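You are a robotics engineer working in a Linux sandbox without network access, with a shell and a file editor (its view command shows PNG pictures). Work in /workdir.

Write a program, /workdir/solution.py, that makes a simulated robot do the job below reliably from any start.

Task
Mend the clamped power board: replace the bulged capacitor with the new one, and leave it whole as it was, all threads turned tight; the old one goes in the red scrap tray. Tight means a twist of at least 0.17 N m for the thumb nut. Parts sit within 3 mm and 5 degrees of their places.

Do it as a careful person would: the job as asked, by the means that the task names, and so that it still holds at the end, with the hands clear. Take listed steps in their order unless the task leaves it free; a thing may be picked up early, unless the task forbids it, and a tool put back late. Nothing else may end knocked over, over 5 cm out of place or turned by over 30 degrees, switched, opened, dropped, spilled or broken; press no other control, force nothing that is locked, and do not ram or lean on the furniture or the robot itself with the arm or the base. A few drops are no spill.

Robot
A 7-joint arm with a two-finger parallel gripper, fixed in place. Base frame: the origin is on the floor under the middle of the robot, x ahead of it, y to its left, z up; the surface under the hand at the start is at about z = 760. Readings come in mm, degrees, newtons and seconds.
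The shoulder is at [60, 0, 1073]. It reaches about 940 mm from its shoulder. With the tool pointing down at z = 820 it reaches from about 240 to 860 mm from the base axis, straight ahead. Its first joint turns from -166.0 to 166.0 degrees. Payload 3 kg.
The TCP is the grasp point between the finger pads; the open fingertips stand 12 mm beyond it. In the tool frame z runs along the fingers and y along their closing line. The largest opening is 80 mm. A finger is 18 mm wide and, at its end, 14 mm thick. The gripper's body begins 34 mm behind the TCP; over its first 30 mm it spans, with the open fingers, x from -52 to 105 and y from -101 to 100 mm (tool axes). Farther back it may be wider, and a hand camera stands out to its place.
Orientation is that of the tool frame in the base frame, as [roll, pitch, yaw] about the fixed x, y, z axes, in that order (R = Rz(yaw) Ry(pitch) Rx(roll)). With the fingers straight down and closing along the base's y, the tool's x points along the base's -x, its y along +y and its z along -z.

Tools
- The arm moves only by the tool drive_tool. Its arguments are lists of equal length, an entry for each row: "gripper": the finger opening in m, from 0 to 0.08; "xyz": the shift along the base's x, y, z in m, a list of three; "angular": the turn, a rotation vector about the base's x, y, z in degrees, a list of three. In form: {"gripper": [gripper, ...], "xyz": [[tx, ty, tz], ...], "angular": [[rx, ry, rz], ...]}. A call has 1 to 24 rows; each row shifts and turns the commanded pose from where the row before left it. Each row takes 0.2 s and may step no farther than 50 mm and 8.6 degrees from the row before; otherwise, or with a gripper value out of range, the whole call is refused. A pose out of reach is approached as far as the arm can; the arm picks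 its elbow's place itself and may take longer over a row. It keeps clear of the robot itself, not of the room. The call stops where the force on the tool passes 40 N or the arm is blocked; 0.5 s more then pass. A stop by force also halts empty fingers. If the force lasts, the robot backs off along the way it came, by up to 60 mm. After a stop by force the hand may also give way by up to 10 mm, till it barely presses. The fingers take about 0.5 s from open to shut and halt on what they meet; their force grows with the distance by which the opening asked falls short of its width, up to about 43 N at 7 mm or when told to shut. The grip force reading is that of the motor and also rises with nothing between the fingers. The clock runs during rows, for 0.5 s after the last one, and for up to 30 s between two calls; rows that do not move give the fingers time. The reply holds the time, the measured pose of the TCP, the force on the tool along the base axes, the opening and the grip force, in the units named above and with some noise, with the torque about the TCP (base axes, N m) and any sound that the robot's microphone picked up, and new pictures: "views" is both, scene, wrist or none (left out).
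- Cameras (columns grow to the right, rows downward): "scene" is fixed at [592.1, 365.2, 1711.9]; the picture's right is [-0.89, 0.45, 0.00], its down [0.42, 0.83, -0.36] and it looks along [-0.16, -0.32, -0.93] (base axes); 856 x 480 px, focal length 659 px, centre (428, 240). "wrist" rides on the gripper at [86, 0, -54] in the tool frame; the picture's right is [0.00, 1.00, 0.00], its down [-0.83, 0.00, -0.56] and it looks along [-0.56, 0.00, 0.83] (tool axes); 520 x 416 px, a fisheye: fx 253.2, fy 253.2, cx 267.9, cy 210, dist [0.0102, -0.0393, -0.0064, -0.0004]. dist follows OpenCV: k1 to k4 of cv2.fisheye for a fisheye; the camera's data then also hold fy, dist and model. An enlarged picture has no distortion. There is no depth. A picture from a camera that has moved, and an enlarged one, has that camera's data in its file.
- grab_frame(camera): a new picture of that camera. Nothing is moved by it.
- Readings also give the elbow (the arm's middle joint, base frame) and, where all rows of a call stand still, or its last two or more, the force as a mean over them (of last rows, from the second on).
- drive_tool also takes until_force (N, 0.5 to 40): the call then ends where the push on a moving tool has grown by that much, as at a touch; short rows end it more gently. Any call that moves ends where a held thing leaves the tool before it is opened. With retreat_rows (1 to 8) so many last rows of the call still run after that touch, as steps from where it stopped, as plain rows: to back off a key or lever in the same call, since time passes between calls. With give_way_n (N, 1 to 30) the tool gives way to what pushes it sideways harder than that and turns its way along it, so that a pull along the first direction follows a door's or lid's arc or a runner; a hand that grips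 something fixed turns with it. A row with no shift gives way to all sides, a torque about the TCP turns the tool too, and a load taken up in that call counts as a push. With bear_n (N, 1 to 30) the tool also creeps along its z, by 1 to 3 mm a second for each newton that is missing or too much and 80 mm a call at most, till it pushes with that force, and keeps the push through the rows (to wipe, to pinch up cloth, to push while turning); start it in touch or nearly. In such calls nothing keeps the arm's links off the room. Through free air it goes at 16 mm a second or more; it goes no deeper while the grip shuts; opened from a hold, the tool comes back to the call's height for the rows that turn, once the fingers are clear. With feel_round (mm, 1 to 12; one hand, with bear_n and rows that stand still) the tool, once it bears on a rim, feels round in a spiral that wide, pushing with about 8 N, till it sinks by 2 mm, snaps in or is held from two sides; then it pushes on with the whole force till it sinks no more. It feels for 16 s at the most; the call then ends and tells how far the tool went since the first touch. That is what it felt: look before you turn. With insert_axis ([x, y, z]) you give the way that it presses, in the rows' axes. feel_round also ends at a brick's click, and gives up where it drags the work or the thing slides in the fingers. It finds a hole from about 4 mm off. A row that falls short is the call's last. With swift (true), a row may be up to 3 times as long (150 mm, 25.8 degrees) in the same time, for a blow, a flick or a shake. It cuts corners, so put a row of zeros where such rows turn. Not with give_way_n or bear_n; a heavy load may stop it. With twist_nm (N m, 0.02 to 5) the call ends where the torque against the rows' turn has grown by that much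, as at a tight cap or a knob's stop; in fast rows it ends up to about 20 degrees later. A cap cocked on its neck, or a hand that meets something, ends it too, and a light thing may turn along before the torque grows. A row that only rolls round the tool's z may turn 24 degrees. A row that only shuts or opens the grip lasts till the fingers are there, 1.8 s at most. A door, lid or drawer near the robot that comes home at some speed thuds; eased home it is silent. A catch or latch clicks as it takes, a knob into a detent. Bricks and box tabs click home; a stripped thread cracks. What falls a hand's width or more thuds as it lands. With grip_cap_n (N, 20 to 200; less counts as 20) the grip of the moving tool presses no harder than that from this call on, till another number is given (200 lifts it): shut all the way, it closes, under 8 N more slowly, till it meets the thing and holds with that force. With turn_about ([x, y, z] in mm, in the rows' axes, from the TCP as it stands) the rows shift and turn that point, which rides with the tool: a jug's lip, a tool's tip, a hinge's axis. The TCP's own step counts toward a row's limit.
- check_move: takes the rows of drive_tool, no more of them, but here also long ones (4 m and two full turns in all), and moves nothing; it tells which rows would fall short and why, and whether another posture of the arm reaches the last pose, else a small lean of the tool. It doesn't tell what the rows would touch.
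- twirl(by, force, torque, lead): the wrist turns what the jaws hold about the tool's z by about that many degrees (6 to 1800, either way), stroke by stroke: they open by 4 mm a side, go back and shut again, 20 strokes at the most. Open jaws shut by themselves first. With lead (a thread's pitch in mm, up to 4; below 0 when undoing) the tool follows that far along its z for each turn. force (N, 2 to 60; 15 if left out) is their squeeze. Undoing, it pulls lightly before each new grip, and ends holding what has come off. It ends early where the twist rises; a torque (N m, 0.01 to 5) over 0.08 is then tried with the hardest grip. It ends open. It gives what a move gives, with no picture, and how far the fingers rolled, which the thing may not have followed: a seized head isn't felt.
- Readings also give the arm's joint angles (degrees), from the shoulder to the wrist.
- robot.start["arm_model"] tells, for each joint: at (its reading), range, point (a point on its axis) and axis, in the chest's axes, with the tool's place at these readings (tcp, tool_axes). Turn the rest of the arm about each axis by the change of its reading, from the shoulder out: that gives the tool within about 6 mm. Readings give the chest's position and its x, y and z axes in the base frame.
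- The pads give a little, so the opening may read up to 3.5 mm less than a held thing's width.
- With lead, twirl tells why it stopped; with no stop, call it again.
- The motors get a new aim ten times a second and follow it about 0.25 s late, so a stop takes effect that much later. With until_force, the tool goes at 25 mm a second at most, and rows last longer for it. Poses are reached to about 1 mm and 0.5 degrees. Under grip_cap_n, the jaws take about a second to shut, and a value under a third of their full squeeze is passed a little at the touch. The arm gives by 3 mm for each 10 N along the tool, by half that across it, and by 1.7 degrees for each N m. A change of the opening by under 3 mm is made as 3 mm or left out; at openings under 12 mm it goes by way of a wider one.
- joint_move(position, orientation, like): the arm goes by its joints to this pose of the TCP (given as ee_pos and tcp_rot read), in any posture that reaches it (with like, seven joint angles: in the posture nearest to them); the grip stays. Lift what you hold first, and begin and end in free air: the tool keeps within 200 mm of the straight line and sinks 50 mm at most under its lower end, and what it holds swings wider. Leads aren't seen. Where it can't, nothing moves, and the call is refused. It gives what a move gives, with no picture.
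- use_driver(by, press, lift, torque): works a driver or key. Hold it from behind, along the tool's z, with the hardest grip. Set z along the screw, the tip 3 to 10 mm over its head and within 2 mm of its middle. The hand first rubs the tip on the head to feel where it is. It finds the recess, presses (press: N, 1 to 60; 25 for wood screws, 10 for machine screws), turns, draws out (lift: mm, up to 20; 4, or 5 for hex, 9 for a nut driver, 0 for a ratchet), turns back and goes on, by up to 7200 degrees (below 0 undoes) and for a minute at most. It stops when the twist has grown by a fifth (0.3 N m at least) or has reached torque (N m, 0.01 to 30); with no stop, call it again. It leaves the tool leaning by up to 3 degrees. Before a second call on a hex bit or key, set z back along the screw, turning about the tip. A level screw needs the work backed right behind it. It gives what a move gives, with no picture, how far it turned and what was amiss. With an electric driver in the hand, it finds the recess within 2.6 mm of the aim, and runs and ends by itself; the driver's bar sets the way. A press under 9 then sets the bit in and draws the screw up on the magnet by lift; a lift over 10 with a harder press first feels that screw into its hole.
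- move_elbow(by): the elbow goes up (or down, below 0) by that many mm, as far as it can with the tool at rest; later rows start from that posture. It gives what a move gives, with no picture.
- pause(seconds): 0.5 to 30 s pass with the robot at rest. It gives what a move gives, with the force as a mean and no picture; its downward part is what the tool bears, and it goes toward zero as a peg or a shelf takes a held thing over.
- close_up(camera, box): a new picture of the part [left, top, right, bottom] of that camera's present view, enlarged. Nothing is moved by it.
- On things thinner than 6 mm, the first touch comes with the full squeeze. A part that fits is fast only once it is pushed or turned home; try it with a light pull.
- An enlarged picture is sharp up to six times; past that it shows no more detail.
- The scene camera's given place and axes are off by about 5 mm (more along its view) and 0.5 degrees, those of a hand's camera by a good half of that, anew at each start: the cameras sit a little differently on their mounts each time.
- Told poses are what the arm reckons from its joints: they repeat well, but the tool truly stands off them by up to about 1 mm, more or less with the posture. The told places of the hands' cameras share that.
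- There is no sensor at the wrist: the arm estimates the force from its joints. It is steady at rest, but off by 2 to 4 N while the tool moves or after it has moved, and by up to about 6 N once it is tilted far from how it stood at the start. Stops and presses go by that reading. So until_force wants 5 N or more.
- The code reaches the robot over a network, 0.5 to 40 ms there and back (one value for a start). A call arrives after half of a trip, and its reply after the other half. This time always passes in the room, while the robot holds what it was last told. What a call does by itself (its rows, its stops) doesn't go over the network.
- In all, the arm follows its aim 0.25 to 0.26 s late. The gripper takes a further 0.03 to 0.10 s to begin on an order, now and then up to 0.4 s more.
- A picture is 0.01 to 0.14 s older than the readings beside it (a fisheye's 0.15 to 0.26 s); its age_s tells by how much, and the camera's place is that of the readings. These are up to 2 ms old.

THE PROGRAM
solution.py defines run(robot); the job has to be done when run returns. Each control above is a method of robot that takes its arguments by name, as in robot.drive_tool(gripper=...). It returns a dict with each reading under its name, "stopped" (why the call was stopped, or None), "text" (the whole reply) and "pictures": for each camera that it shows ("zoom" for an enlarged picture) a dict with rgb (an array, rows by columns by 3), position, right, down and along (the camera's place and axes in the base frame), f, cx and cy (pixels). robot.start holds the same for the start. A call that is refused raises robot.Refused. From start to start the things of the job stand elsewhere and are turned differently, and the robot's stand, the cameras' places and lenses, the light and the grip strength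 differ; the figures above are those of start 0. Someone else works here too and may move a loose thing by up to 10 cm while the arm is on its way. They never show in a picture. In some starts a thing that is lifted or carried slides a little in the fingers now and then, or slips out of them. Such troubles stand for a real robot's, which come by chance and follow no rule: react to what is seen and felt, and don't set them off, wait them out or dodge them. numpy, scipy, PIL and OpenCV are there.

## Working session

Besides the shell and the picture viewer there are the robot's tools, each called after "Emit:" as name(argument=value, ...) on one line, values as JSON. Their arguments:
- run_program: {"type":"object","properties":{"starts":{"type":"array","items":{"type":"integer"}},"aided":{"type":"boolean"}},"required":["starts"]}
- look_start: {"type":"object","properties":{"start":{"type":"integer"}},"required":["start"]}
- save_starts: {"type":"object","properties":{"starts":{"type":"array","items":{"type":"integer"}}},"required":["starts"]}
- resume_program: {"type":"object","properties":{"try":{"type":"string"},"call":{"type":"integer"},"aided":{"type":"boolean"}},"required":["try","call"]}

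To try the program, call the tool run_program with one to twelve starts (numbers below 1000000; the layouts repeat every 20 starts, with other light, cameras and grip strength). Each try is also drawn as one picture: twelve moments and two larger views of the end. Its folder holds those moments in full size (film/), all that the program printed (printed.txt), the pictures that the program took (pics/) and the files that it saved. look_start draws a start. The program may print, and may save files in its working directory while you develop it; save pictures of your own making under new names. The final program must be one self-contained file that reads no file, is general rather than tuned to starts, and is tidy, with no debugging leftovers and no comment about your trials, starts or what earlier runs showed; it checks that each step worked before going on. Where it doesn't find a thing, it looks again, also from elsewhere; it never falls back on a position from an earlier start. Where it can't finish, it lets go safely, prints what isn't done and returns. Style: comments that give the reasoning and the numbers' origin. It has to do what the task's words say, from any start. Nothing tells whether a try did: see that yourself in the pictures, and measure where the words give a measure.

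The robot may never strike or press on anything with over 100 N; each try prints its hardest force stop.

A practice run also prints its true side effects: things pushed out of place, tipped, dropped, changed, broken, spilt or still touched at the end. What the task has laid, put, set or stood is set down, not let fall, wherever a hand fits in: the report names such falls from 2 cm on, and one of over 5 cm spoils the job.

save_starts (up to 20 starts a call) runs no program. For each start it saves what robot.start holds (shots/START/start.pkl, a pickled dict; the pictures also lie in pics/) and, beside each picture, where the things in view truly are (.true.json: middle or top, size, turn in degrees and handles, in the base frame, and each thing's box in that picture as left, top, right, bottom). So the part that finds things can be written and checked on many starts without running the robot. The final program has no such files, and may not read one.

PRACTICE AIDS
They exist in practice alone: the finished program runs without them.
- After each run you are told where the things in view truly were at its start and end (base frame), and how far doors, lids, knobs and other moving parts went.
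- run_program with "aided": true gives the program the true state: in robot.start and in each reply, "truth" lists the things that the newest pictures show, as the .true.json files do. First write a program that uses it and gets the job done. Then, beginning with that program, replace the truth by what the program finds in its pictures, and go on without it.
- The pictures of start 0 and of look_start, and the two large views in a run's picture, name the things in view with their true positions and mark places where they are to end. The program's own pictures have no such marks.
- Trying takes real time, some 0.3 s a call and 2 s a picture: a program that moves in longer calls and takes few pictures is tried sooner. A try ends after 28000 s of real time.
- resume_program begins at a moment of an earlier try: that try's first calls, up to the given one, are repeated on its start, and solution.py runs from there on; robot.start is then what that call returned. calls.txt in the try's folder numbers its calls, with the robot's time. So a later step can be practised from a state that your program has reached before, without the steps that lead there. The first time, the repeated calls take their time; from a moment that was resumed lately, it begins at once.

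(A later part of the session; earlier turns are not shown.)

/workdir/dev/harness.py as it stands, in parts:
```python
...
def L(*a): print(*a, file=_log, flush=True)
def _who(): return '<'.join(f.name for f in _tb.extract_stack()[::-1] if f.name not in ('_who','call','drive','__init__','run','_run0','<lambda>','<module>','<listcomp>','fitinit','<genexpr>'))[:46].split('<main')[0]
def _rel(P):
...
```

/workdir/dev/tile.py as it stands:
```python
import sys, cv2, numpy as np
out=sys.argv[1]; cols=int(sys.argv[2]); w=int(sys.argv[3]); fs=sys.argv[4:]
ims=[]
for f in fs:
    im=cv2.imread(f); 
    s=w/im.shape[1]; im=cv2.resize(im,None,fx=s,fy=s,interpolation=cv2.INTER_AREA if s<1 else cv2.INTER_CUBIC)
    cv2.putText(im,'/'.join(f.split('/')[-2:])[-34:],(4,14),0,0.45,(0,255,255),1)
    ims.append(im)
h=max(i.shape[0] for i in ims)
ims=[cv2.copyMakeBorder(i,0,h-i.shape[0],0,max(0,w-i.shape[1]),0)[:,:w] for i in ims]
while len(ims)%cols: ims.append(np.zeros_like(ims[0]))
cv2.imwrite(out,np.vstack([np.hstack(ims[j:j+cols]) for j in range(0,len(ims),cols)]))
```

```bash
cd /workdir; grep -v TRUTH runs/016_start1/log.txt | grep -v close_up | awk 'NR<=22' | cut -c1-200; echo ....; n=$(grep -n 'locate_new' runs/016_start1/log.txt | head -1 | cut -d: -f1); sed -n "$n,+95p" runs/016_start1/log.txt | grep -v close_up | cut -c1-220
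```

```text
1 t4 go<locate_board<survey<_run_code<_run_module_a (229.5 385.7 1059.7|-89.7 r-0.3 p-0.2) F [-0.8, -0.1, -0.2] w 80.0 0.0 q7 -18.6  
2 t5 go<travel<overview<survey<_run_code<_run_modul (0.5 -15.7 220.1|-90.0 r0.4 p0.1) F [0.6, 0.7, 0.9] w 80.0 0.0 q7 -19.2  
3 t6 steady<look<overview<survey<_run_code<_run_mod (0.5 -15.7 220.1|-90.5 r0.4 p0.1) F [0.2, 1.0, 0.1] w 80.0 0.0 q7 -18.7  
4 grab_frame look<overview<survey<_run_code<_run_module_as_
5 t8 go<travel<calibrate<survey<_run_code<_run_modu (-0.9 0.7 149.2|-90.0 r-0.1 p0.2) F [0.3, -0.4, 0.0] w 80.0 0.1 q7 -20.5  
6 t8 steady<look_at<measure<sight<calibrate<survey< (-0.7 0.4 149.5|-90.0 r-0.1 p0.2) F [0.3, -0.6, 0.0] w 80.0 0.0 q7 -20.5  
      FIT nut_shape (7,) (92.2 2.2 87.7|0.0 r0.0 p0.0) d [ 0.28 -0.06 -0.3 ] hand [ -1.55  92.99 -61.64] [90.  -0.2  0.1] 0.99 {'foot': 1.0, 'hole': 1.0, 'rim': 0.98}
      FIT nut_shape (8,) (-94.8 2.3 87.9|0.0 r0.0 p0.0) d [-0.2   0.31 -0.07] hand [ -1.7  -94.04 -61.74] [90.  -0.2  0.1] 0.99 {'foot': 1.0, 'hole': 1.0, 'rim': 0.98}
9 t10 go<calibrate<survey<_run_code<_run_module_as_m (-94.7 2.1 120.7|-89.8 r-0.0 p-0.3) F [0.3, 0.6, 0.7] w 80.0 0.1 q7 -8.7  
10 t11 steady<look_at<measure<sight<calibrate<survey< (-94.6 2.2 120.7|-89.7 r-0.1 p-0.3) F [-0.3, 0.7, 0.8] w 80.0 0.0 q7 -9.1  
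      FIT nut_shape (11,) (-95.3 2.3 87.4|0.0 r0.0 p0.0) d [-0.3   0.61 -0.51] hand [ -0.32  -0.61 -33.28] [89.7  0.3  0.1] 0.98 {'foot': 1.0, 'hole': 1.0, 'rim': 0.96}
12 t14 go<calibrate<survey<_run_code<_run_module_as_m (-95.2 2.5 119.2|-170.3 r0.1 p0.2) F [0.6, 0.1, -0.4] w 80.0 0.0 q7 72.1  
13 t15 steady<look_at<measure<sight<calibrate<survey< (-95.3 2.5 119.2|-170.0 r0.1 p0.2) F [0.7, 0.1, -0.5] w 80.0 0.2 q7 71.8  
      FIT nut_shape (14,) (-93.6 5.7 87.4|0.0 r0.0 p0.0) d [-0.45 -0.06  0.02] hand [ -2.06  -2.88 -31.77] [170.   -0.2  -0.1] 0.98 {'foot': 0.96, 'hole': 1.0, 'rim': 0.98}
15 t20 go<calibrate<survey<_run_code<_run_module_as_m (-93.1 6.8 119.4|-9.9 r0.1 p0.0) F [-0.3, 1.5, 0.4] w 80.0 0.1 q7 -88.9  
16 t21 steady<look_at<measure<sight<calibrate<survey< (-93.2 6.7 119.5|-10.1 r0.1 p0.0) F [-0.5, 1.3, 0.4] w 80.0 0.0 q7 -88.7  
      FIT nut_shape (17,) (-92.4 0.7 87.6|0.0 r0.0 p0.0) d [-0.15 -0.29  0.19] hand [  1.8   -5.84 -31.87] [10.1  0.  -0.1] 0.95 {'foot': 0.92, 'hole': 1.0, 'rim': 0.94}
18 t23 go<calibrate<survey<_run_code<_run_module_as_m (92.0 1.6 119.6|-10.0 r0.0 p0.1) F [0.4, 1.1, 0.7] w 80.0 0.0 q7 -114.2  
19 t24 steady<look_at<measure<sight<calibrate<survey< (91.5 1.6 119.6|-10.1 r0.1 p0.0) F [0.0, 0.4, 0.0] w 80.0 0.1 q7 -113.9  
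      FIT nut_shape (20,) (95.4 0.6 87.7|0.0 r0.0 p0.0) d [-0.06  0.26  0.02] hand [  4.02  -0.36 -31.88] [10.1  0.  -0.1] 0.95 {'foot': 0.88, 'hole': 1.0, 'rim': 0.96}
21 t26 go<calibrate<survey<_run_code<_run_module_as_m (96.0 0.8 119.9|-90.0 r-0.1 p-0.1) F [0.3, 0.9, 0.3] w 80.0 0.0 q7 -35.5  
22 t27 steady<look_at<measure<sight<calibrate<survey< (96.0 0.7 119.8|-89.8 r-0.1 p-0.1) F [0.1, 0.7, 0.4] w 80.0 0.1 q7 -35.8  
....
142 t544 rise<travel<locate_new<fit_new<_run_code<_run_ (-225.1 22.1 161.1|-90.0 r-0.2 p-0.3) F [0.3, 0.1, -1.0] w 39.0 0.0 q7 -1.7  
      TRUTH bulged capacit(-247 20 16|-91 t90)
143 t547 go<travel<locate_new<fit_new<_run_code<_run_mo (249.9 72.9 159.1|-90.3 r-0.2 p0.0) F [-0.6, 0.2, 1.1] w 39.0 0.0 q7 -25.4  
144 t548 steady<look<locate_new<fit_new<_run_code<_run_ (249.7 72.8 159.2|-90.4 r0.0 p-0.0) F [-0.8, 0.4, 1.1] w 39.0 0.0 q7 -25.2  
145 grab_frame look<locate_new<fit_new<_run_code<_run_module_
146 t549 go<travel<locate_new<fit_new<_run_code<_run_mo (256.0 73.8 140.1|-89.8 r0.0 p0.0) F [-0.6, -1.1, -0.2] w 39.0 0.1 q7 -25.3  
147 t550 go<travel<locate_new<fit_new<_run_code<_run_mo (255.7 73.1 104.8|-89.9 r0.0 p-0.0) F [0.8, 1.1, 0.9] w 39.0 0.0 q7 -23.8  
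148 t551 steady<look_at<measure<locate_new<fit_new<_run (255.6 73.1 105.0|-89.9 r0.0 p-0.0) F [0.8, 0.9, 0.8] w 39.0 0.0 q7 -23.8  
      FIT cap_top_shape (149,) (255.8 74.7 46.2|0.0 r0.0 p0.0) d [-0.29  0.3   0.11] hand [ -1.59   0.11 -58.79] [89.87  0.   -0.  ] 1.00 {'disc': 1.0, 'rim': 1.0}
      FIT cap_shape (150,) (255.8 74.5 46.4|-46.8 r0.0 p0.0) d [ 0.04 -0.17  0.21] hand [ -1.42   0.15 -58.59] [43.1  0.  -0. ] 0.81 {'disc': 0.88, 'rim': 0.97, 'side': 0.65, 'stripe': 0.38}
      FIT cap_shape (150,) (255.8 74.7 46.1|16.2 r0.0 p0.0) d [ 0.03  0.03 -0.15] hand [ -1.62   0.15 -58.94] [106.04   0.    -0.  ] 0.91 {'disc': 0.91, 'rim': 0.95, 'side': 0.65, 'stripe': 1.0}
151 t552 rise<travel<fit_new<_run_code<_run_module_as_m (256.0 72.9 140.4|-89.9 r0.0 p0.1) F [0.4, -1.2, -0.2] w 39.0 0.1 q7 -25.4  
152 t556 go<travel<fit_new<_run_code<_run_module_as_mai (255.9 74.1 140.9|16.0 r0.1 p-0.2) F [0.7, 0.1, 0.3] w 39.0 0.1 q7 -121.8  
153 t557 go<travel<fit_new<_run_code<_run_module_as_mai (255.0 75.4 80.9|16.1 r0.0 p-0.0) F [0.0, 0.4, 0.0] w 39.0 0.1 q7 -119.6  
154 t558 steady<look_at<measure<fit_new<_run_code<_run_ (255.1 75.0 81.0|16.1 r0.0 p-0.0) F [0.1, 0.3, -0.3] w 39.0 0.0 q7 -119.6  
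      FIT cap_shape (155,) (256.0 75.0 46.0|16.2 r0.0 p0.0) d [-0.03 -0.08 -0.02] hand [  0.84  -0.25 -34.96] [ 0.04  0.   -0.  ] 0.92 {'disc': 0.86, 'rim': 1.0, 'side': 0.95}
156 t559 go<settle<grasp<fit_new<_run_code<_run_module_ (256.0 75.0 63.8|16.1 r0.0 p-0.0) F [-0.1, -1.4, 0.2] w 39.0 0.1 q7 -119.0  
157 t563 rise<lower_onto<grasp<fit_new<_run_code<_run_m (256.8 75.3 35.8|16.1 r0.0 p-0.0) F [-1.2, 0.5, -1.4] w 39.0 0.0 q7 -118.2  
158 t564 grip<shut_on<grasp<fit_new<_run_code<_run_modu (256.8 75.2 35.8|16.1 r0.0 p-0.0) F [-1.3, 0.5, -1.3] w 24.0 44.4 q7 -118.2  
      TRUTH new capacitor(257 75 26|16 t0)
      TRUTH capacitor hold(257 75 8|16 t0)
159 t566 rise<fit_new<_run_code<_run_module_as_main (255.8 75.2 61.4|16.1 r0.0 p-0.0) F [-0.9, 0.6, -0.9] w 24.0 43.6 q7 -119.1  
      TRUTH new capacitor(256 75 51|16 t0)
160 t567 steady<check_hold<fit_new<_run_code<_run_modul (256.0 75.1 61.2|16.1 r0.0 p-0.0) F [-1.0, 0.7, -0.7] w 24.0 43.3 q7 -119.1  
      FIT held_cap_shape (161,) (255.4 75.4 71.6|16.1 r0.2 p0.3) d [0.18 0.57 0.11] hand [-0.52  0.5  10.35] [0.01 0.29 0.21] 0.94 {'disc': 1.0, 'foot': 1.0, 'rim': 0.9, 'side': 0.8}
162 t568 rise<travel<fit_new<_run_code<_run_module_as_m (256.6 74.4 140.1|16.0 r0.0 p-0.0) F [-1.7, -1.1, 0.5] w 24.0 44.2 q7 -122.5  
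      TRUTH new capacitor(257 74 130|16 t0)
163 t570 go<travel<fit_new<_run_code<_run_module_as_mai (0.8 0.1 139.6|0.3 r-0.3 p-0.2) F [0.5, -0.6, -0.1] w 24.0 43.7 q7 -96.1  
      TRUTH new capacitor(1 -0 129|0 t0)
164 t571 go<travel<fit_new<_run_code<_run_module_as_mai (0.2 0.1 110.6|-0.2 r0.1 p-0.2) F [-2.1, 0.8, 1.4] w 24.0 44.1 q7 -91.7  
      TRUTH new capacitor(-0 -0 100|-1 t0)
165 t572 steady<look_at<measure<fit_new<_run_code<_run_ (0.6 -0.0 110.9|-0.2 r0.1 p-0.2) F [-2.0, 0.9, 1.3] w 24.0 44.6 q7 -91.8  
      FIT socket_shape (166,) (-0.6 0.1 29.9|0.0 r0.0 p0.0) d [-0.2   0.05 -0.12] hand [ -1.49   0.04 -81.02] [ 0.17  0.2  -0.1 ] 0.45 {'holes': 1.0, 'ring': 0.25}
167 t573 go<fit_new<_run_code<_run_module_as_main (-0.9 -0.3 67.8|-0.2 r-0.2 p-0.6) F [-0.9, -1.1, -0.1] w 24.0 43.8 q7 -81.3  
      TRUTH new capacitor(-1 -0 57|-1 t1)
168 t574 steady<check_hold<fit_new<_run_code<_run_modul (-0.7 -0.6 67.8|-0.2 r-0.3 p-0.5) F [-1.0, -1.1, -0.2] w 24.0 43.5 q7 -81.4  
      TRUTH new capacitor(-1 -1 57|-1 t1)
      FIT held_cap_shape (169,) (-1.7 -0.2 78.1|-0.1 r-0.2 p-0.1) d [-0.37 -0.21 -0.08] hand [-0.89  0.3  10.28] [0.06 0.35 0.05] 0.96 {'disc': 1.0, 'foot': 0.96, 'rim': 1.0, 'side': 0.8}
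170 t576 go<settle<fit_new<_run_code<_run_module_as_mai (0.7 0.1 64.0|0.3 r-0.1 p-0.1) F [0.1, 0.2, -0.9] w 24.0 44.0 q7 -81.7  
      TRUTH new capacitor(-0 -0 54|0 t0)
171 t577 go<settle<fit_new<_run_code<_run_module_as_mai (0.6 -0.0 64.9|-0.3 r-0.3 p-0.6) F [-1.4, 0.4, -0.9] w 24.0 44.1 q7 -80.9  
      TRUTH new capacitor(-0 -0 55|-1 t1)
172 t578 go<settle<fit_new<_run_code<_run_module_as_mai (0.7 -0.0 64.8|-0.2 r-0.1 p-0.1) F [-0.2, -0.6, -0.9] w 24.0 43.8 q7 -81.4  
      TRUTH new capacitor(-0 -0 55|-1 t0)
173 t580 go<settle<fit_new<_run_code<_run_module_as_mai (-0.1 -0.5 64.9|-0.3 r0.3 p-0.3) F [-1.2, 0.5, 0.2] w 24.0 43.6 q7 -81.0  
      TRUTH new capacitor(-0 -0 54|-1 t0)
174 t581 go<settle<fit_new<_run_code<_run_module_as_mai (-0.1 -0.3 64.9|0.3 r-0.3 p-0.6) F [-0.9, 0.0, 0.4] w 24.0 44.6 q7 -81.2  
      TRUTH new capacitor(-0 -0 54|0 t1)
175 t583 rise<fit_new<_run_code<_run_module_as_main (0.8 -0.1 55.9|0.3 r-0.3 p-0.5) F [-0.9, 0.0, -1.1] w 24.0 43.4 q7 -79.6 {'heard': 'snap'} stopped in row 10: the force on the tool changed by as much as was asked; the
      TRUTH new capacitor(1 -0 46|0 t1)
176 t584 rise<fit_new<_run_code<_run_module_as_main (0.6 -0.0 61.3|0.2 r-0.4 p-0.7) F [1.9, -2.1, -0.2] w 24.0 44.1 q7 -80.3 {'heard': 'pop'} 
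      TRUTH new capacitor(1 -0 51|0 t1)
177 t586 grip<release<fit_new<_run_code<_run_module_as_ (0.4 0.2 61.0|0.2 r-0.2 p-0.5) F [-1.1, -0.8, 0.0] w 29.1 0.0 q7 -80.5  
      TRUTH new capacitor(1 1 52|0 t3)
178 t586 grip<release<fit_new<_run_code<_run_module_as_ (0.4 0.2 61.0|0.2 r-0.2 p-0.5) F [-1.2, -0.8, 0.0] w 39.0 0.0 q7 -80.5  
179 t588 rise<release<fit_new<_run_code<_run_module_as_ (-0.0 0.2 90.7|0.3 r-0.2 p-0.5) F [-0.7, -0.2, -1.2] w 39.0 0.0 q7 -87.0  
180 t589 steady<look_at<measure<fit_new<_run_code<_run_ (-0.1 0.2 90.5|0.2 r-0.2 p-0.5) F [-0.6, -0.3, -1.2] w 39.0 0.1 q7 -87.0  
      FIT cap_shape (181,) (-5.7 0.7 67.0|-0.0 r0.0 p0.0) d [ 0.62 -0.07  1.05] hand [ -5.81   0.53 -23.4 ] [-0.25  0.5   0.2 ] 0.23 {'disc': 0.05, 'rim': 0.33, 'side': 0.55}
182 t590 rise<travel<fit_bar<_run_code<_run_module_as_m (-0.2 -0.2 140.0|0.3 r-0.2 p-0.5) F [-0.2, 0.4, 0.6] w 27.2 0.1 q7 -98.6  
183 t592 go<travel<fit_bar<_run_code<_run_module_as_mai (169.9 -91.5 140.4|-0.4 r0.1 p0.3) F [-0.9, 1.1, -0.4] w 27.2 0.0 q7 -116.1  
184 t593 go<travel<fit_bar<_run_code<_run_module_as_mai (169.8 -91.8 103.3|-0.5 r-0.1 p-0.3) F [0.3, -0.5, -0.1] w 27.2 0.1 q7 -109.9  
185 t594 steady<look<fit_bar<_run_code<_run_module_as_m (170.0 -92.2 103.5|-0.5 r-0.1 p-0.4) F [-0.1, -0.1, -0.7] w 27.2 0.2 q7 -109.9  
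186 grab_frame look<fit_bar<_run_code<_run_module_as_main
      FIT bar_shape (186,) (166.5 -91.3 8.1|-0.3 r0.0 p0.0) d [-0.24 -0.18  0.  ] hand [ -4.25   0.95 -95.37] [0.2 0.4 0.1] 1.00 {'end': 1.0, 'hole': 1.0, 'side': 1.0}
187 t596 go<settle<grasp<fit_bar<_run_code<_run_module_ (169.3 -91.5 26.0|-0.5 r-0.1 p0.3) F [-0.5, 1.2, -0.7] w 27.2 0.0 q7 -98.0  
188 t597 go<settle<grasp<fit_bar<_run_code<_run_module_ (169.2 -91.4 26.1|0.0 r-0.2 p-0.2) F [-0.4, -0.5, -0.7] w 27.2 0.1 q7 -97.7  
189 t598 go<settle<grasp<fit_bar<_run_code<_run_module_ (169.6 -91.0 26.2|-0.3 r0.4 p-0.1) F [-0.5, -0.1, -0.2] w 27.2 0.1 q7 -97.7  
190 t600 go<settle<grasp<fit_bar<_run_code<_run_module_ (169.3 -91.8 26.2|-0.3 r-0.1 p0.1) F [-0.4, -0.3, 0.5] w 27.2 0.0 q7 -98.0  
191 t601 go<settle<grasp<fit_bar<_run_code<_run_module_ (169.5 -90.8 26.1|-0.3 r-0.1 p0.1) F [0.0, 0.0, 0.7] w 27.2 0.1 q7 -97.9  
192 t603 rise<lower_onto<grasp<fit_bar<_run_code<_run_m (170.0 -90.6 13.9|-0.3 r-0.1 p0.1) F [0.3, -1.6, 0.4] w 27.2 0.0 q7 -96.3  
193 t604 grip<shut_on<grasp<fit_bar<_run_code<_run_modu (170.1 -90.5 13.1|-0.3 r-0.1 p0.1) F [0.1, -0.4, 0.5] w 12.2 43.3 q7 -96.2  
      TRUTH hold-down bar(168 -91 5|0 t0)
194 t606 rise<fit_bar<_run_code<_run_module_as_main (169.7 -91.4 33.2|-0.3 r-0.1 p0.1) F [1.2, -0.9, -1.3] w 12.2 44.0 q7 -99.1  
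      TRUTH hold-down bar(168 -91 25|0 t0)
195 t607 rise<travel<fit_bar<_run_code<_run_module_as_m (170.2 -91.2 140.6|-0.3 r-0.1 p0.2) F [-0.5, -0.7, -0.4] w 12.2 44.0 q7 -117.8  
      TRUTH hold-down bar(168 -91 132|0 t0)
196 t609 go<travel<fit_bar<_run_code<_run_module_as_mai (2.8 0.5 139.6|-0.3 r-0.1 p0.1) F [-1.1, -0.6, 0.6] w 12.2 43.6 q7 -101.0  
      TRUTH hold-down bar(1 1 131|0 t0)
197 t610 go<travel<fit_bar<_run_code<_run_module_as_mai (3.6 -0.0 108.0|0.2 r0.2 p-0.4) F [-0.4, -0.9, -0.6] w 12.2 44.0 q7 -93.9  
      TRUTH hold-down bar(2 -0 99|0 t1)
198 t611 steady<check_hold<fit_bar<_run_code<_run_modul (3.9 -0.0 108.0|0.1 r0.1 p-0.3) F [0.6, -0.5, -1.1] w 12.2 44.4 q7 -93.9  
      TRUTH hold-down bar(2 -0 99|0 t0)
199 grab_frame look<check_hold<fit_bar<_run_code<_run_module_
      FIT bar_shape (199,) (0.4 0.4 102.7|0.1 r0.2 p0.3) d [ 0.12  0.47 -0.31] hand [-3.54  0.47 -5.32] [-0.04  0.59  0.1 ] 0.88 {'end': 0.5, 'hole': 0.73, 'side': 0.98}
      FIT bar_shape (199, 200, 201) (0.3 0.3 102.4|0.1 r0.2 p0.4) d [-0.03 -0.11 -0.3 ] hand [-3.57  0.36 -5.63] [-0.    0.73  0.13] 0.48 {'end': 0.33, 'hole': 0.47, 'side': 0.5}
202 t612 go<settle<fit_bar<_run_code<_run_module_as_mai (3.8 -0.5 99.7|0.0 r-0.1 p-0.8) F [0.0, 0.3, 0.0] w 12.2 43.6 q7 -91.0  
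      TRUTH hold-down bar(2 -0 91|0 t1)
```

```bash
cd /workdir; sed -i "s/\[:46\].split('<main')\[0\]/.split('<_run_code')[0][:40]/" dev/harness.py; cat > dev/lg.sh <<'E'
#!/bin/bash
# lg.sh rundir pattern count [nth]
f=$(ls -d /workdir/runs/$1* | head -1)/log.txt
n=$(grep -n -- "$2" $f | sed -n "${4:-1}p" | cut -d: -f1)
sed -n "$n,+$3p" $f | grep -v ' close_up \| grab_frame \| steady<' | sed 's/<_run_[a-z_<]*//; s/<_r[a-z_]* / /; s/stopped in row/row/; s/the force on the tool changed by as much as was asked.*/touch/' | cut -c1-${W:-200}
E
chmod +x dev/lg.sh; grep -E 'twirl|TROUBLE|^mount|lower_onto|heard' runs/016_start1/log.txt | sed 's/<_run_[a-z_<]*//' | cut -c1-230; dev/lg.sh 016 '^202 ' 45 | grep -v settle; python dev/tile.py dev/t.png 4 480 runs/016_start1/f{161,166,169,186,199,200,201}.jpg $(ls runs/016_start1/f2[2-9]*.jpg | head -5)
```

```text
39 t111 twirl<remove_nut (94.8 0.3 91.0|70.1 r0.3 p-0.6) F [-0.2, 0.0, 0.2] w 37.1 0.1 q7 -178.2 {'fingers rolled': -880.0, 'strokes': 6} 
47 t192 twirl<remove_nut (94.8 0.0 93.5|70.9 r0.4 p0.7) F [0.2, 1.3, 0.2] w 37.1 0.0 q7 -167.6 {'fingers rolled': -900.0, 'strokes': 6} 
55 t230 twirl<remove_nut (93.9 -0.6 99.7|111.7 r-0.4 p0.0) F [0.1, -0.1, -0.4] w 23.0 26.2 q7 -201.0 {'fingers rolled': -400.0, 'strokes': 3} it has come off its thread and is still held
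62 t244 rise<lower_onto<set_down<remove_nut (10.0 -91.9 14.7|-90.0 r0.0 p-0.0) F [0.7, 0.4, 0.0] w 23.0 43.1 q7 -72.1  stopped in row 10: the force on the tool changed by as much as was asked; the commanded pose now lies on the r
74 t333 twirl<remove_nut (-93.7 -0.2 89.8|73.4 r0.1 p-0.5) F [-0.2, 1.0, -0.9] w 37.1 0.1 q7 -179.3 {'fingers rolled': -890.0, 'strokes': 6} 
82 t407 twirl<remove_nut (-93.3 -0.3 93.7|83.5 r0.1 p-0.4) F [-0.2, -0.2, -0.7] w 37.1 0.0 q7 -189.7 {'fingers rolled': -730.0, 'strokes': 5} 
90 t466 twirl<remove_nut (-93.4 -0.2 99.4|80.5 r-0.0 p0.4) F [0.2, -0.2, -1.2] w 22.4 25.8 q7 -184.9 {'fingers rolled': -540.0, 'strokes': 4} it has come off its thread and is still held
96 t478 rise<lower_onto<set_down<remove_nut (-89.4 -91.7 14.6|-90.4 r0.2 p-0.1) F [-0.9, -0.3, -0.4] w 22.1 42.7 q7 -58.6  stopped in row 10: the force on the tool changed by as much as was asked; the commanded pose now lies on th
108 t496 rise<lower_onto<grasp<remove_bar (3.0 -0.3 79.4|0.2 r-0.3 p-0.1) F [-0.9, -0.3, 0.4] w 27.2 0.1 q7 -95.5  
117 t506 rise<lower_onto<set_down<remove_bar (170.1 -91.9 12.9|-0.1 r-0.1 p-0.1) F [0.2, 0.2, -0.3] w 12.2 44.3 q7 -110.8  stopped in row 10: the force on the tool changed by as much as was asked; the commanded pose now lies on th
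129 t524 rise<lower_onto<grasp<scrap_old (0.2 -0.2 55.1|0.3 r-0.1 p0.1) F [-0.4, 0.5, -1.6] w 39.0 0.0 q7 -88.2  
131 t528 rise<scrap_old (0.2 -0.2 74.9|0.2 r-0.1 p0.1) F [0.2, 0.0, -1.2] w 24.0 43.9 q7 -92.7 {'heard': 'pop'} 
138 t539 rise<lower_onto<scrap_old (-224.8 22.4 34.0|-90.0 r-0.1 p-0.4) F [1.2, 0.3, 0.5] w 24.0 43.9 q7 38.3  stopped in row 12: the force on the tool changed by as much as was asked; the commanded pose now lies on the r
157 t563 rise<lower_onto<grasp<fit_new (256.8 75.3 35.8|16.1 r0.0 p-0.0) F [-1.2, 0.5, -1.4] w 39.0 0.0 q7 -118.2  
175 t583 rise<fit_new (0.8 -0.1 55.9|0.3 r-0.3 p-0.5) F [-0.9, 0.0, -1.1] w 24.0 43.4 q7 -79.6 {'heard': 'snap'} stopped in row 10: the force on the tool changed by as much as was asked; the commanded pose now lies on the r
176 t584 rise<fit_new (0.6 -0.0 61.3|0.2 r-0.4 p-0.7) F [1.9, -2.1, -0.2] w 24.0 44.1 q7 -80.3 {'heard': 'pop'} 
192 t603 rise<lower_onto<grasp<fit_bar (170.0 -90.6 13.9|-0.3 r-0.1 p0.1) F [0.3, -1.6, 0.4] w 27.2 0.0 q7 -96.3  
207 t620 rise<lower_onto<fit_bar (3.4 -0.0 84.3|0.0 r-0.1 p-0.7) F [-1.1, -0.7, 1.2] w 12.2 43.6 q7 -87.0  stopped in row 10: the force on the tool changed by as much as was asked; the commanded pose now lies on the r
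208 t621 rise<lower_onto<fit_bar (3.3 0.7 83.4|0.0 r-0.2 p-0.7) F [-0.6, 0.1, 1.6] w 12.2 44.0 q7 -86.6  stopped in row 3: the force on the tool changed by as much as was asked; the commanded pose now lies on the ro
209 t622 rise<lower_onto<fit_bar (3.2 0.6 83.5|0.0 r-0.2 p-0.7) F [0.1, 0.7, 1.8] w 12.2 43.7 q7 -86.7  stopped in row 3: the force on the tool changed by as much as was asked; the commanded pose now lies on the ro
216 t630 rise<lower_onto<fit_bar (2.2 -0.2 78.9|0.0 r-0.1 p-0.3) F [-1.2, -0.9, -0.4] w 12.2 44.0 q7 -86.2  stopped in row 12: the force on the tool changed by as much as was asked; the commanded pose now lies on the r
234 t650 rise<lower_onto<grasp<fit_nut (10.1 -92.0 13.8|-90.0 r0.1 p-0.3) F [-0.3, 1.0, 0.4] w 38.1 0.1 q7 -71.3  
247 t666 rise<lower_onto<fit_nut (94.8 0.3 94.4|-90.0 r-0.1 p-0.0) F [-1.5, -1.4, -0.3] w 23.0 44.0 q7 -56.5  stopped in row 5: the force on the tool changed by as much as was asked; the commanded pose now lies on the ro
248 t725 twirl<fit_nut (94.3 0.9 92.1|99.2 r0.4 p0.1) F [-0.1, -0.4, 0.7] w 37.1 0.1 q7 97.6 {'fingers rolled': 890.0, 'strokes': 6} 
256 t811 twirl<fit_nut (94.6 0.2 90.6|-51.0 r-0.1 p-0.3) F [-1.4, -0.3, 0.6] w 36.2 0.1 q7 -81.4 {'fingers rolled': 870.0, 'strokes': 6} 
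264 t861 twirl<fit_nut (94.6 0.0 88.8|-91.1 r0.2 p0.2) F [-1.2, 0.1, -0.1] w 36.8 0.0 q7 -47.3 {'fingers rolled': 452.0, 'strokes': 5} the twist at the wrist rose to the torque asked for
272 t883 twirl<fit_nut (94.7 -0.1 88.3|-93.5 r-0.0 p0.1) F [-1.3, 0.9, 0.9] w 34.9 0.2 q7 -48.2 {'fingers rolled': 49.0, 'strokes': 2} the twist at the wrist rose to the torque asked for
280 t902 twirl<fit_nut (94.9 -0.2 88.3|-97.3 r-0.0 p0.1) F [-1.2, 0.2, -0.2] w 34.2 0.0 q7 -45.5 {'fingers rolled': 1.0, 'strokes': 2} the twist at the wrist rose to the torque asked for
295 t921 rise<lower_onto<grasp<fit_nut (-91.5 -92.3 13.3|-89.8 r-0.1 p0.2) F [-1.1, -0.7, -0.3] w 38.4 0.1 q7 -64.7  
308 t936 rise<lower_onto<fit_nut (-93.4 -0.6 93.8|-90.4 r0.2 p0.1) F [-1.6, -0.4, 0.1] w 22.1 44.4 q7 -31.4  stopped in row 4: the force on the tool changed by as much as was asked; the commanded pose now lies on the ro
309 t1001 twirl<fit_nut (-93.7 -0.6 92.3|61.6 r-0.4 p0.3) F [-0.6, 0.4, -0.4] w 34.9 0.0 q7 -167.0 {'fingers rolled': 748.0, 'strokes': 5} 
317 t1068 twirl<fit_nut (-93.3 -0.1 88.9|-118.0 r-0.5 p0.5) F [-1.5, -0.3, 0.3] w 34.9 0.0 q7 -15.2 {'fingers rolled': 900.0, 'strokes': 6} 
321 t1126 twirl<fit_nut (-93.4 -0.0 88.7|-113.6 r-0.3 p-0.4) F [0.2, 0.0, -0.4] w 34.9 0.1 q7 -10.5 {'fingers rolled': 513.0, 'strokes': 6} the twist at the wrist rose to the torque asked for
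329 t1146 twirl<fit_nut (-93.6 -0.3 88.2|-114.9 r-0.1 p0.0) F [-0.3, -0.7, -0.3] w 34.9 0.1 q7 -9.4 {'fingers rolled': 1.0, 'strokes': 2} the twist at the wrist rose to the torque asked for
mount [-2.25  0.09 -0.29 -0.25 -0.14 -0.08] board (array([219.31, 410.15, 759.9 ]), np.float64(-0.03295886922548734)) spots ['(170.0 -92.0 8.0|0.0 r0.0 p0.0)', '(10.0 -92.0 14.0|0.0 r0.0 p0.0)', '(-90.0 -92.0 14.0|0.0 r0.0 p0.0)']
      TRUTH hold-down bar(2 -0 91|0 t1)
      TRUTH hold-down bar(1 -0 91|0 t1)
      TRUTH hold-down bar(2 -1 91|0 t0)
      TRUTH hold-down bar(2 -0 91|0 t0)
207 t620 rise<lower_onto<fit_bar (3.4 -0.0 84.3|0.0 r-0.1 p-0.7) F [-1.1, -0.7, 1.2] w 12.2 43.6 q7 -87.0  row 10: touch
      TRUTH hold-down bar(2 -0 76|0 t1)
      TRUTH new capacitor(1 -1 51|0 t3)
208 t621 rise<lower_onto<fit_bar (3.3 0.7 83.4|0.0 r-0.2 p-0.7) F [-0.6, 0.1, 1.6] w 12.2 44.0 q7 -86.6  row 3: touch
      TRUTH hold-down bar(2 1 75|0 t1)
      TRUTH new capacitor(1 -1 50|0 t2)
209 t622 rise<lower_onto<fit_bar (3.2 0.6 83.5|0.0 r-0.2 p-0.7) F [0.1, 0.7, 1.8] w 12.2 43.7 q7 -86.7  row 3: touch
      TRUTH hold-down bar(2 -0 75|0 t1)
210 t624 go<fit_bar (4.1 -1.2 110.8|0.0 r-0.2 p-0.7) F [-0.8, -0.6, -0.7] w 12.2 44.0 q7 -94.5  
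      TRUTH hold-down bar(2 -1 102|0 t1)
      TRUTH new capacitor(-7 -27 42|-2 t90)
      FIT bar_shape (212,) (1.7 -0.5 105.5|-0.1 r-0.1 p0.1) d [1.28 0.11 0.36] hand [-2.29  0.47 -5.29] [-0.1   0.77  0.13] 0.89 {'end': 0.5, 'hole': 0.73, 'side': 0.99}
      FIT bar_shape (212, 213, 214) (1.9 -0.6 105.4|-0.0 r-0.0 p0.1) d [ 0.28 -0.12 -0.12] hand [-2.01  0.35 -5.41] [-0.06  0.85  0.16] 0.47 {'end': 0.33, 'hole': 0.46, 'side': 0.49}
      TRUTH hold-down bar(-0 -0 91|0 t1)
216 t630 rise<lower_onto<fit_bar (2.2 -0.2 78.9|0.0 r-0.1 p-0.3) F [-1.2, -0.9, -0.4] w 12.2 44.0 q7 -86.2  row 12: touch
      TRUTH hold-down bar(-0 -0 70|0 t0)
      FIT bar_shape (218,) (-0.1 0.1 73.6|-0.0 r-0.1 p0.7) d [-0.31 -0.16  0.07] hand [-2.31  0.19 -5.33] [-0.14  1.2   0.16] 0.81 {'end': 0.38, 'hole': 0.46, 'side': 0.99}
      FIT bar_shape (218, 219, 220) (-0.1 -0.0 73.4|0.0 r-0.1 p0.8) d [ 0.01 -0.12 -0.29] hand [-2.31  0.07 -5.62] [-0.12  1.3   0.17] 0.43 {'end': 0.23, 'hole': 0.3, 'side': 0.5}
221 t632 grip<release<fit_bar (2.0 -0.1 79.0|0.1 r0.0 p-1.1) F [-1.4, 1.2, 0.1] w 17.0 0.1 q7 -85.1  
222 t633 grip<release<fit_bar (2.0 -0.1 79.0|0.1 r0.0 p-1.1) F [-1.4, 1.3, 0.1] w 27.2 0.1 q7 -85.1  
223 t635 rise<release<fit_bar (2.2 -0.3 109.3|0.0 r0.0 p-1.1) F [-0.6, -0.5, 0.8] w 27.2 0.0 q7 -93.3  
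224 t636 rise<travel<fit_nut (1.6 0.2 139.7|0.1 r0.1 p-1.1) F [0.1, -0.2, -1.1] w 38.1 0.0 q7 -104.0  
225 t639 go<travel<fit_nut (10.8 -93.1 139.9|-90.5 r-0.4 p0.4) F [-0.6, 1.0, -1.0] w 38.1 0.1 q7 -8.8  
226 t640 go<travel<fit_nut (10.3 -91.2 58.9|-89.7 r0.1 p-0.2) F [0.2, 0.0, 0.7] w 38.1 0.1 q7 -45.1  
      FIT nut_shape (228,) (9.4 -92.1 14.4|158.3 r0.0 p0.0) d [ 0.19 -0.34  0.27] hand [  0.66  -0.13 -44.43] [-112.03    0.2    -0.2 ] 0.98 {'foot': 1.0, 'hole': 1.0, 'rim': 0.96}
```

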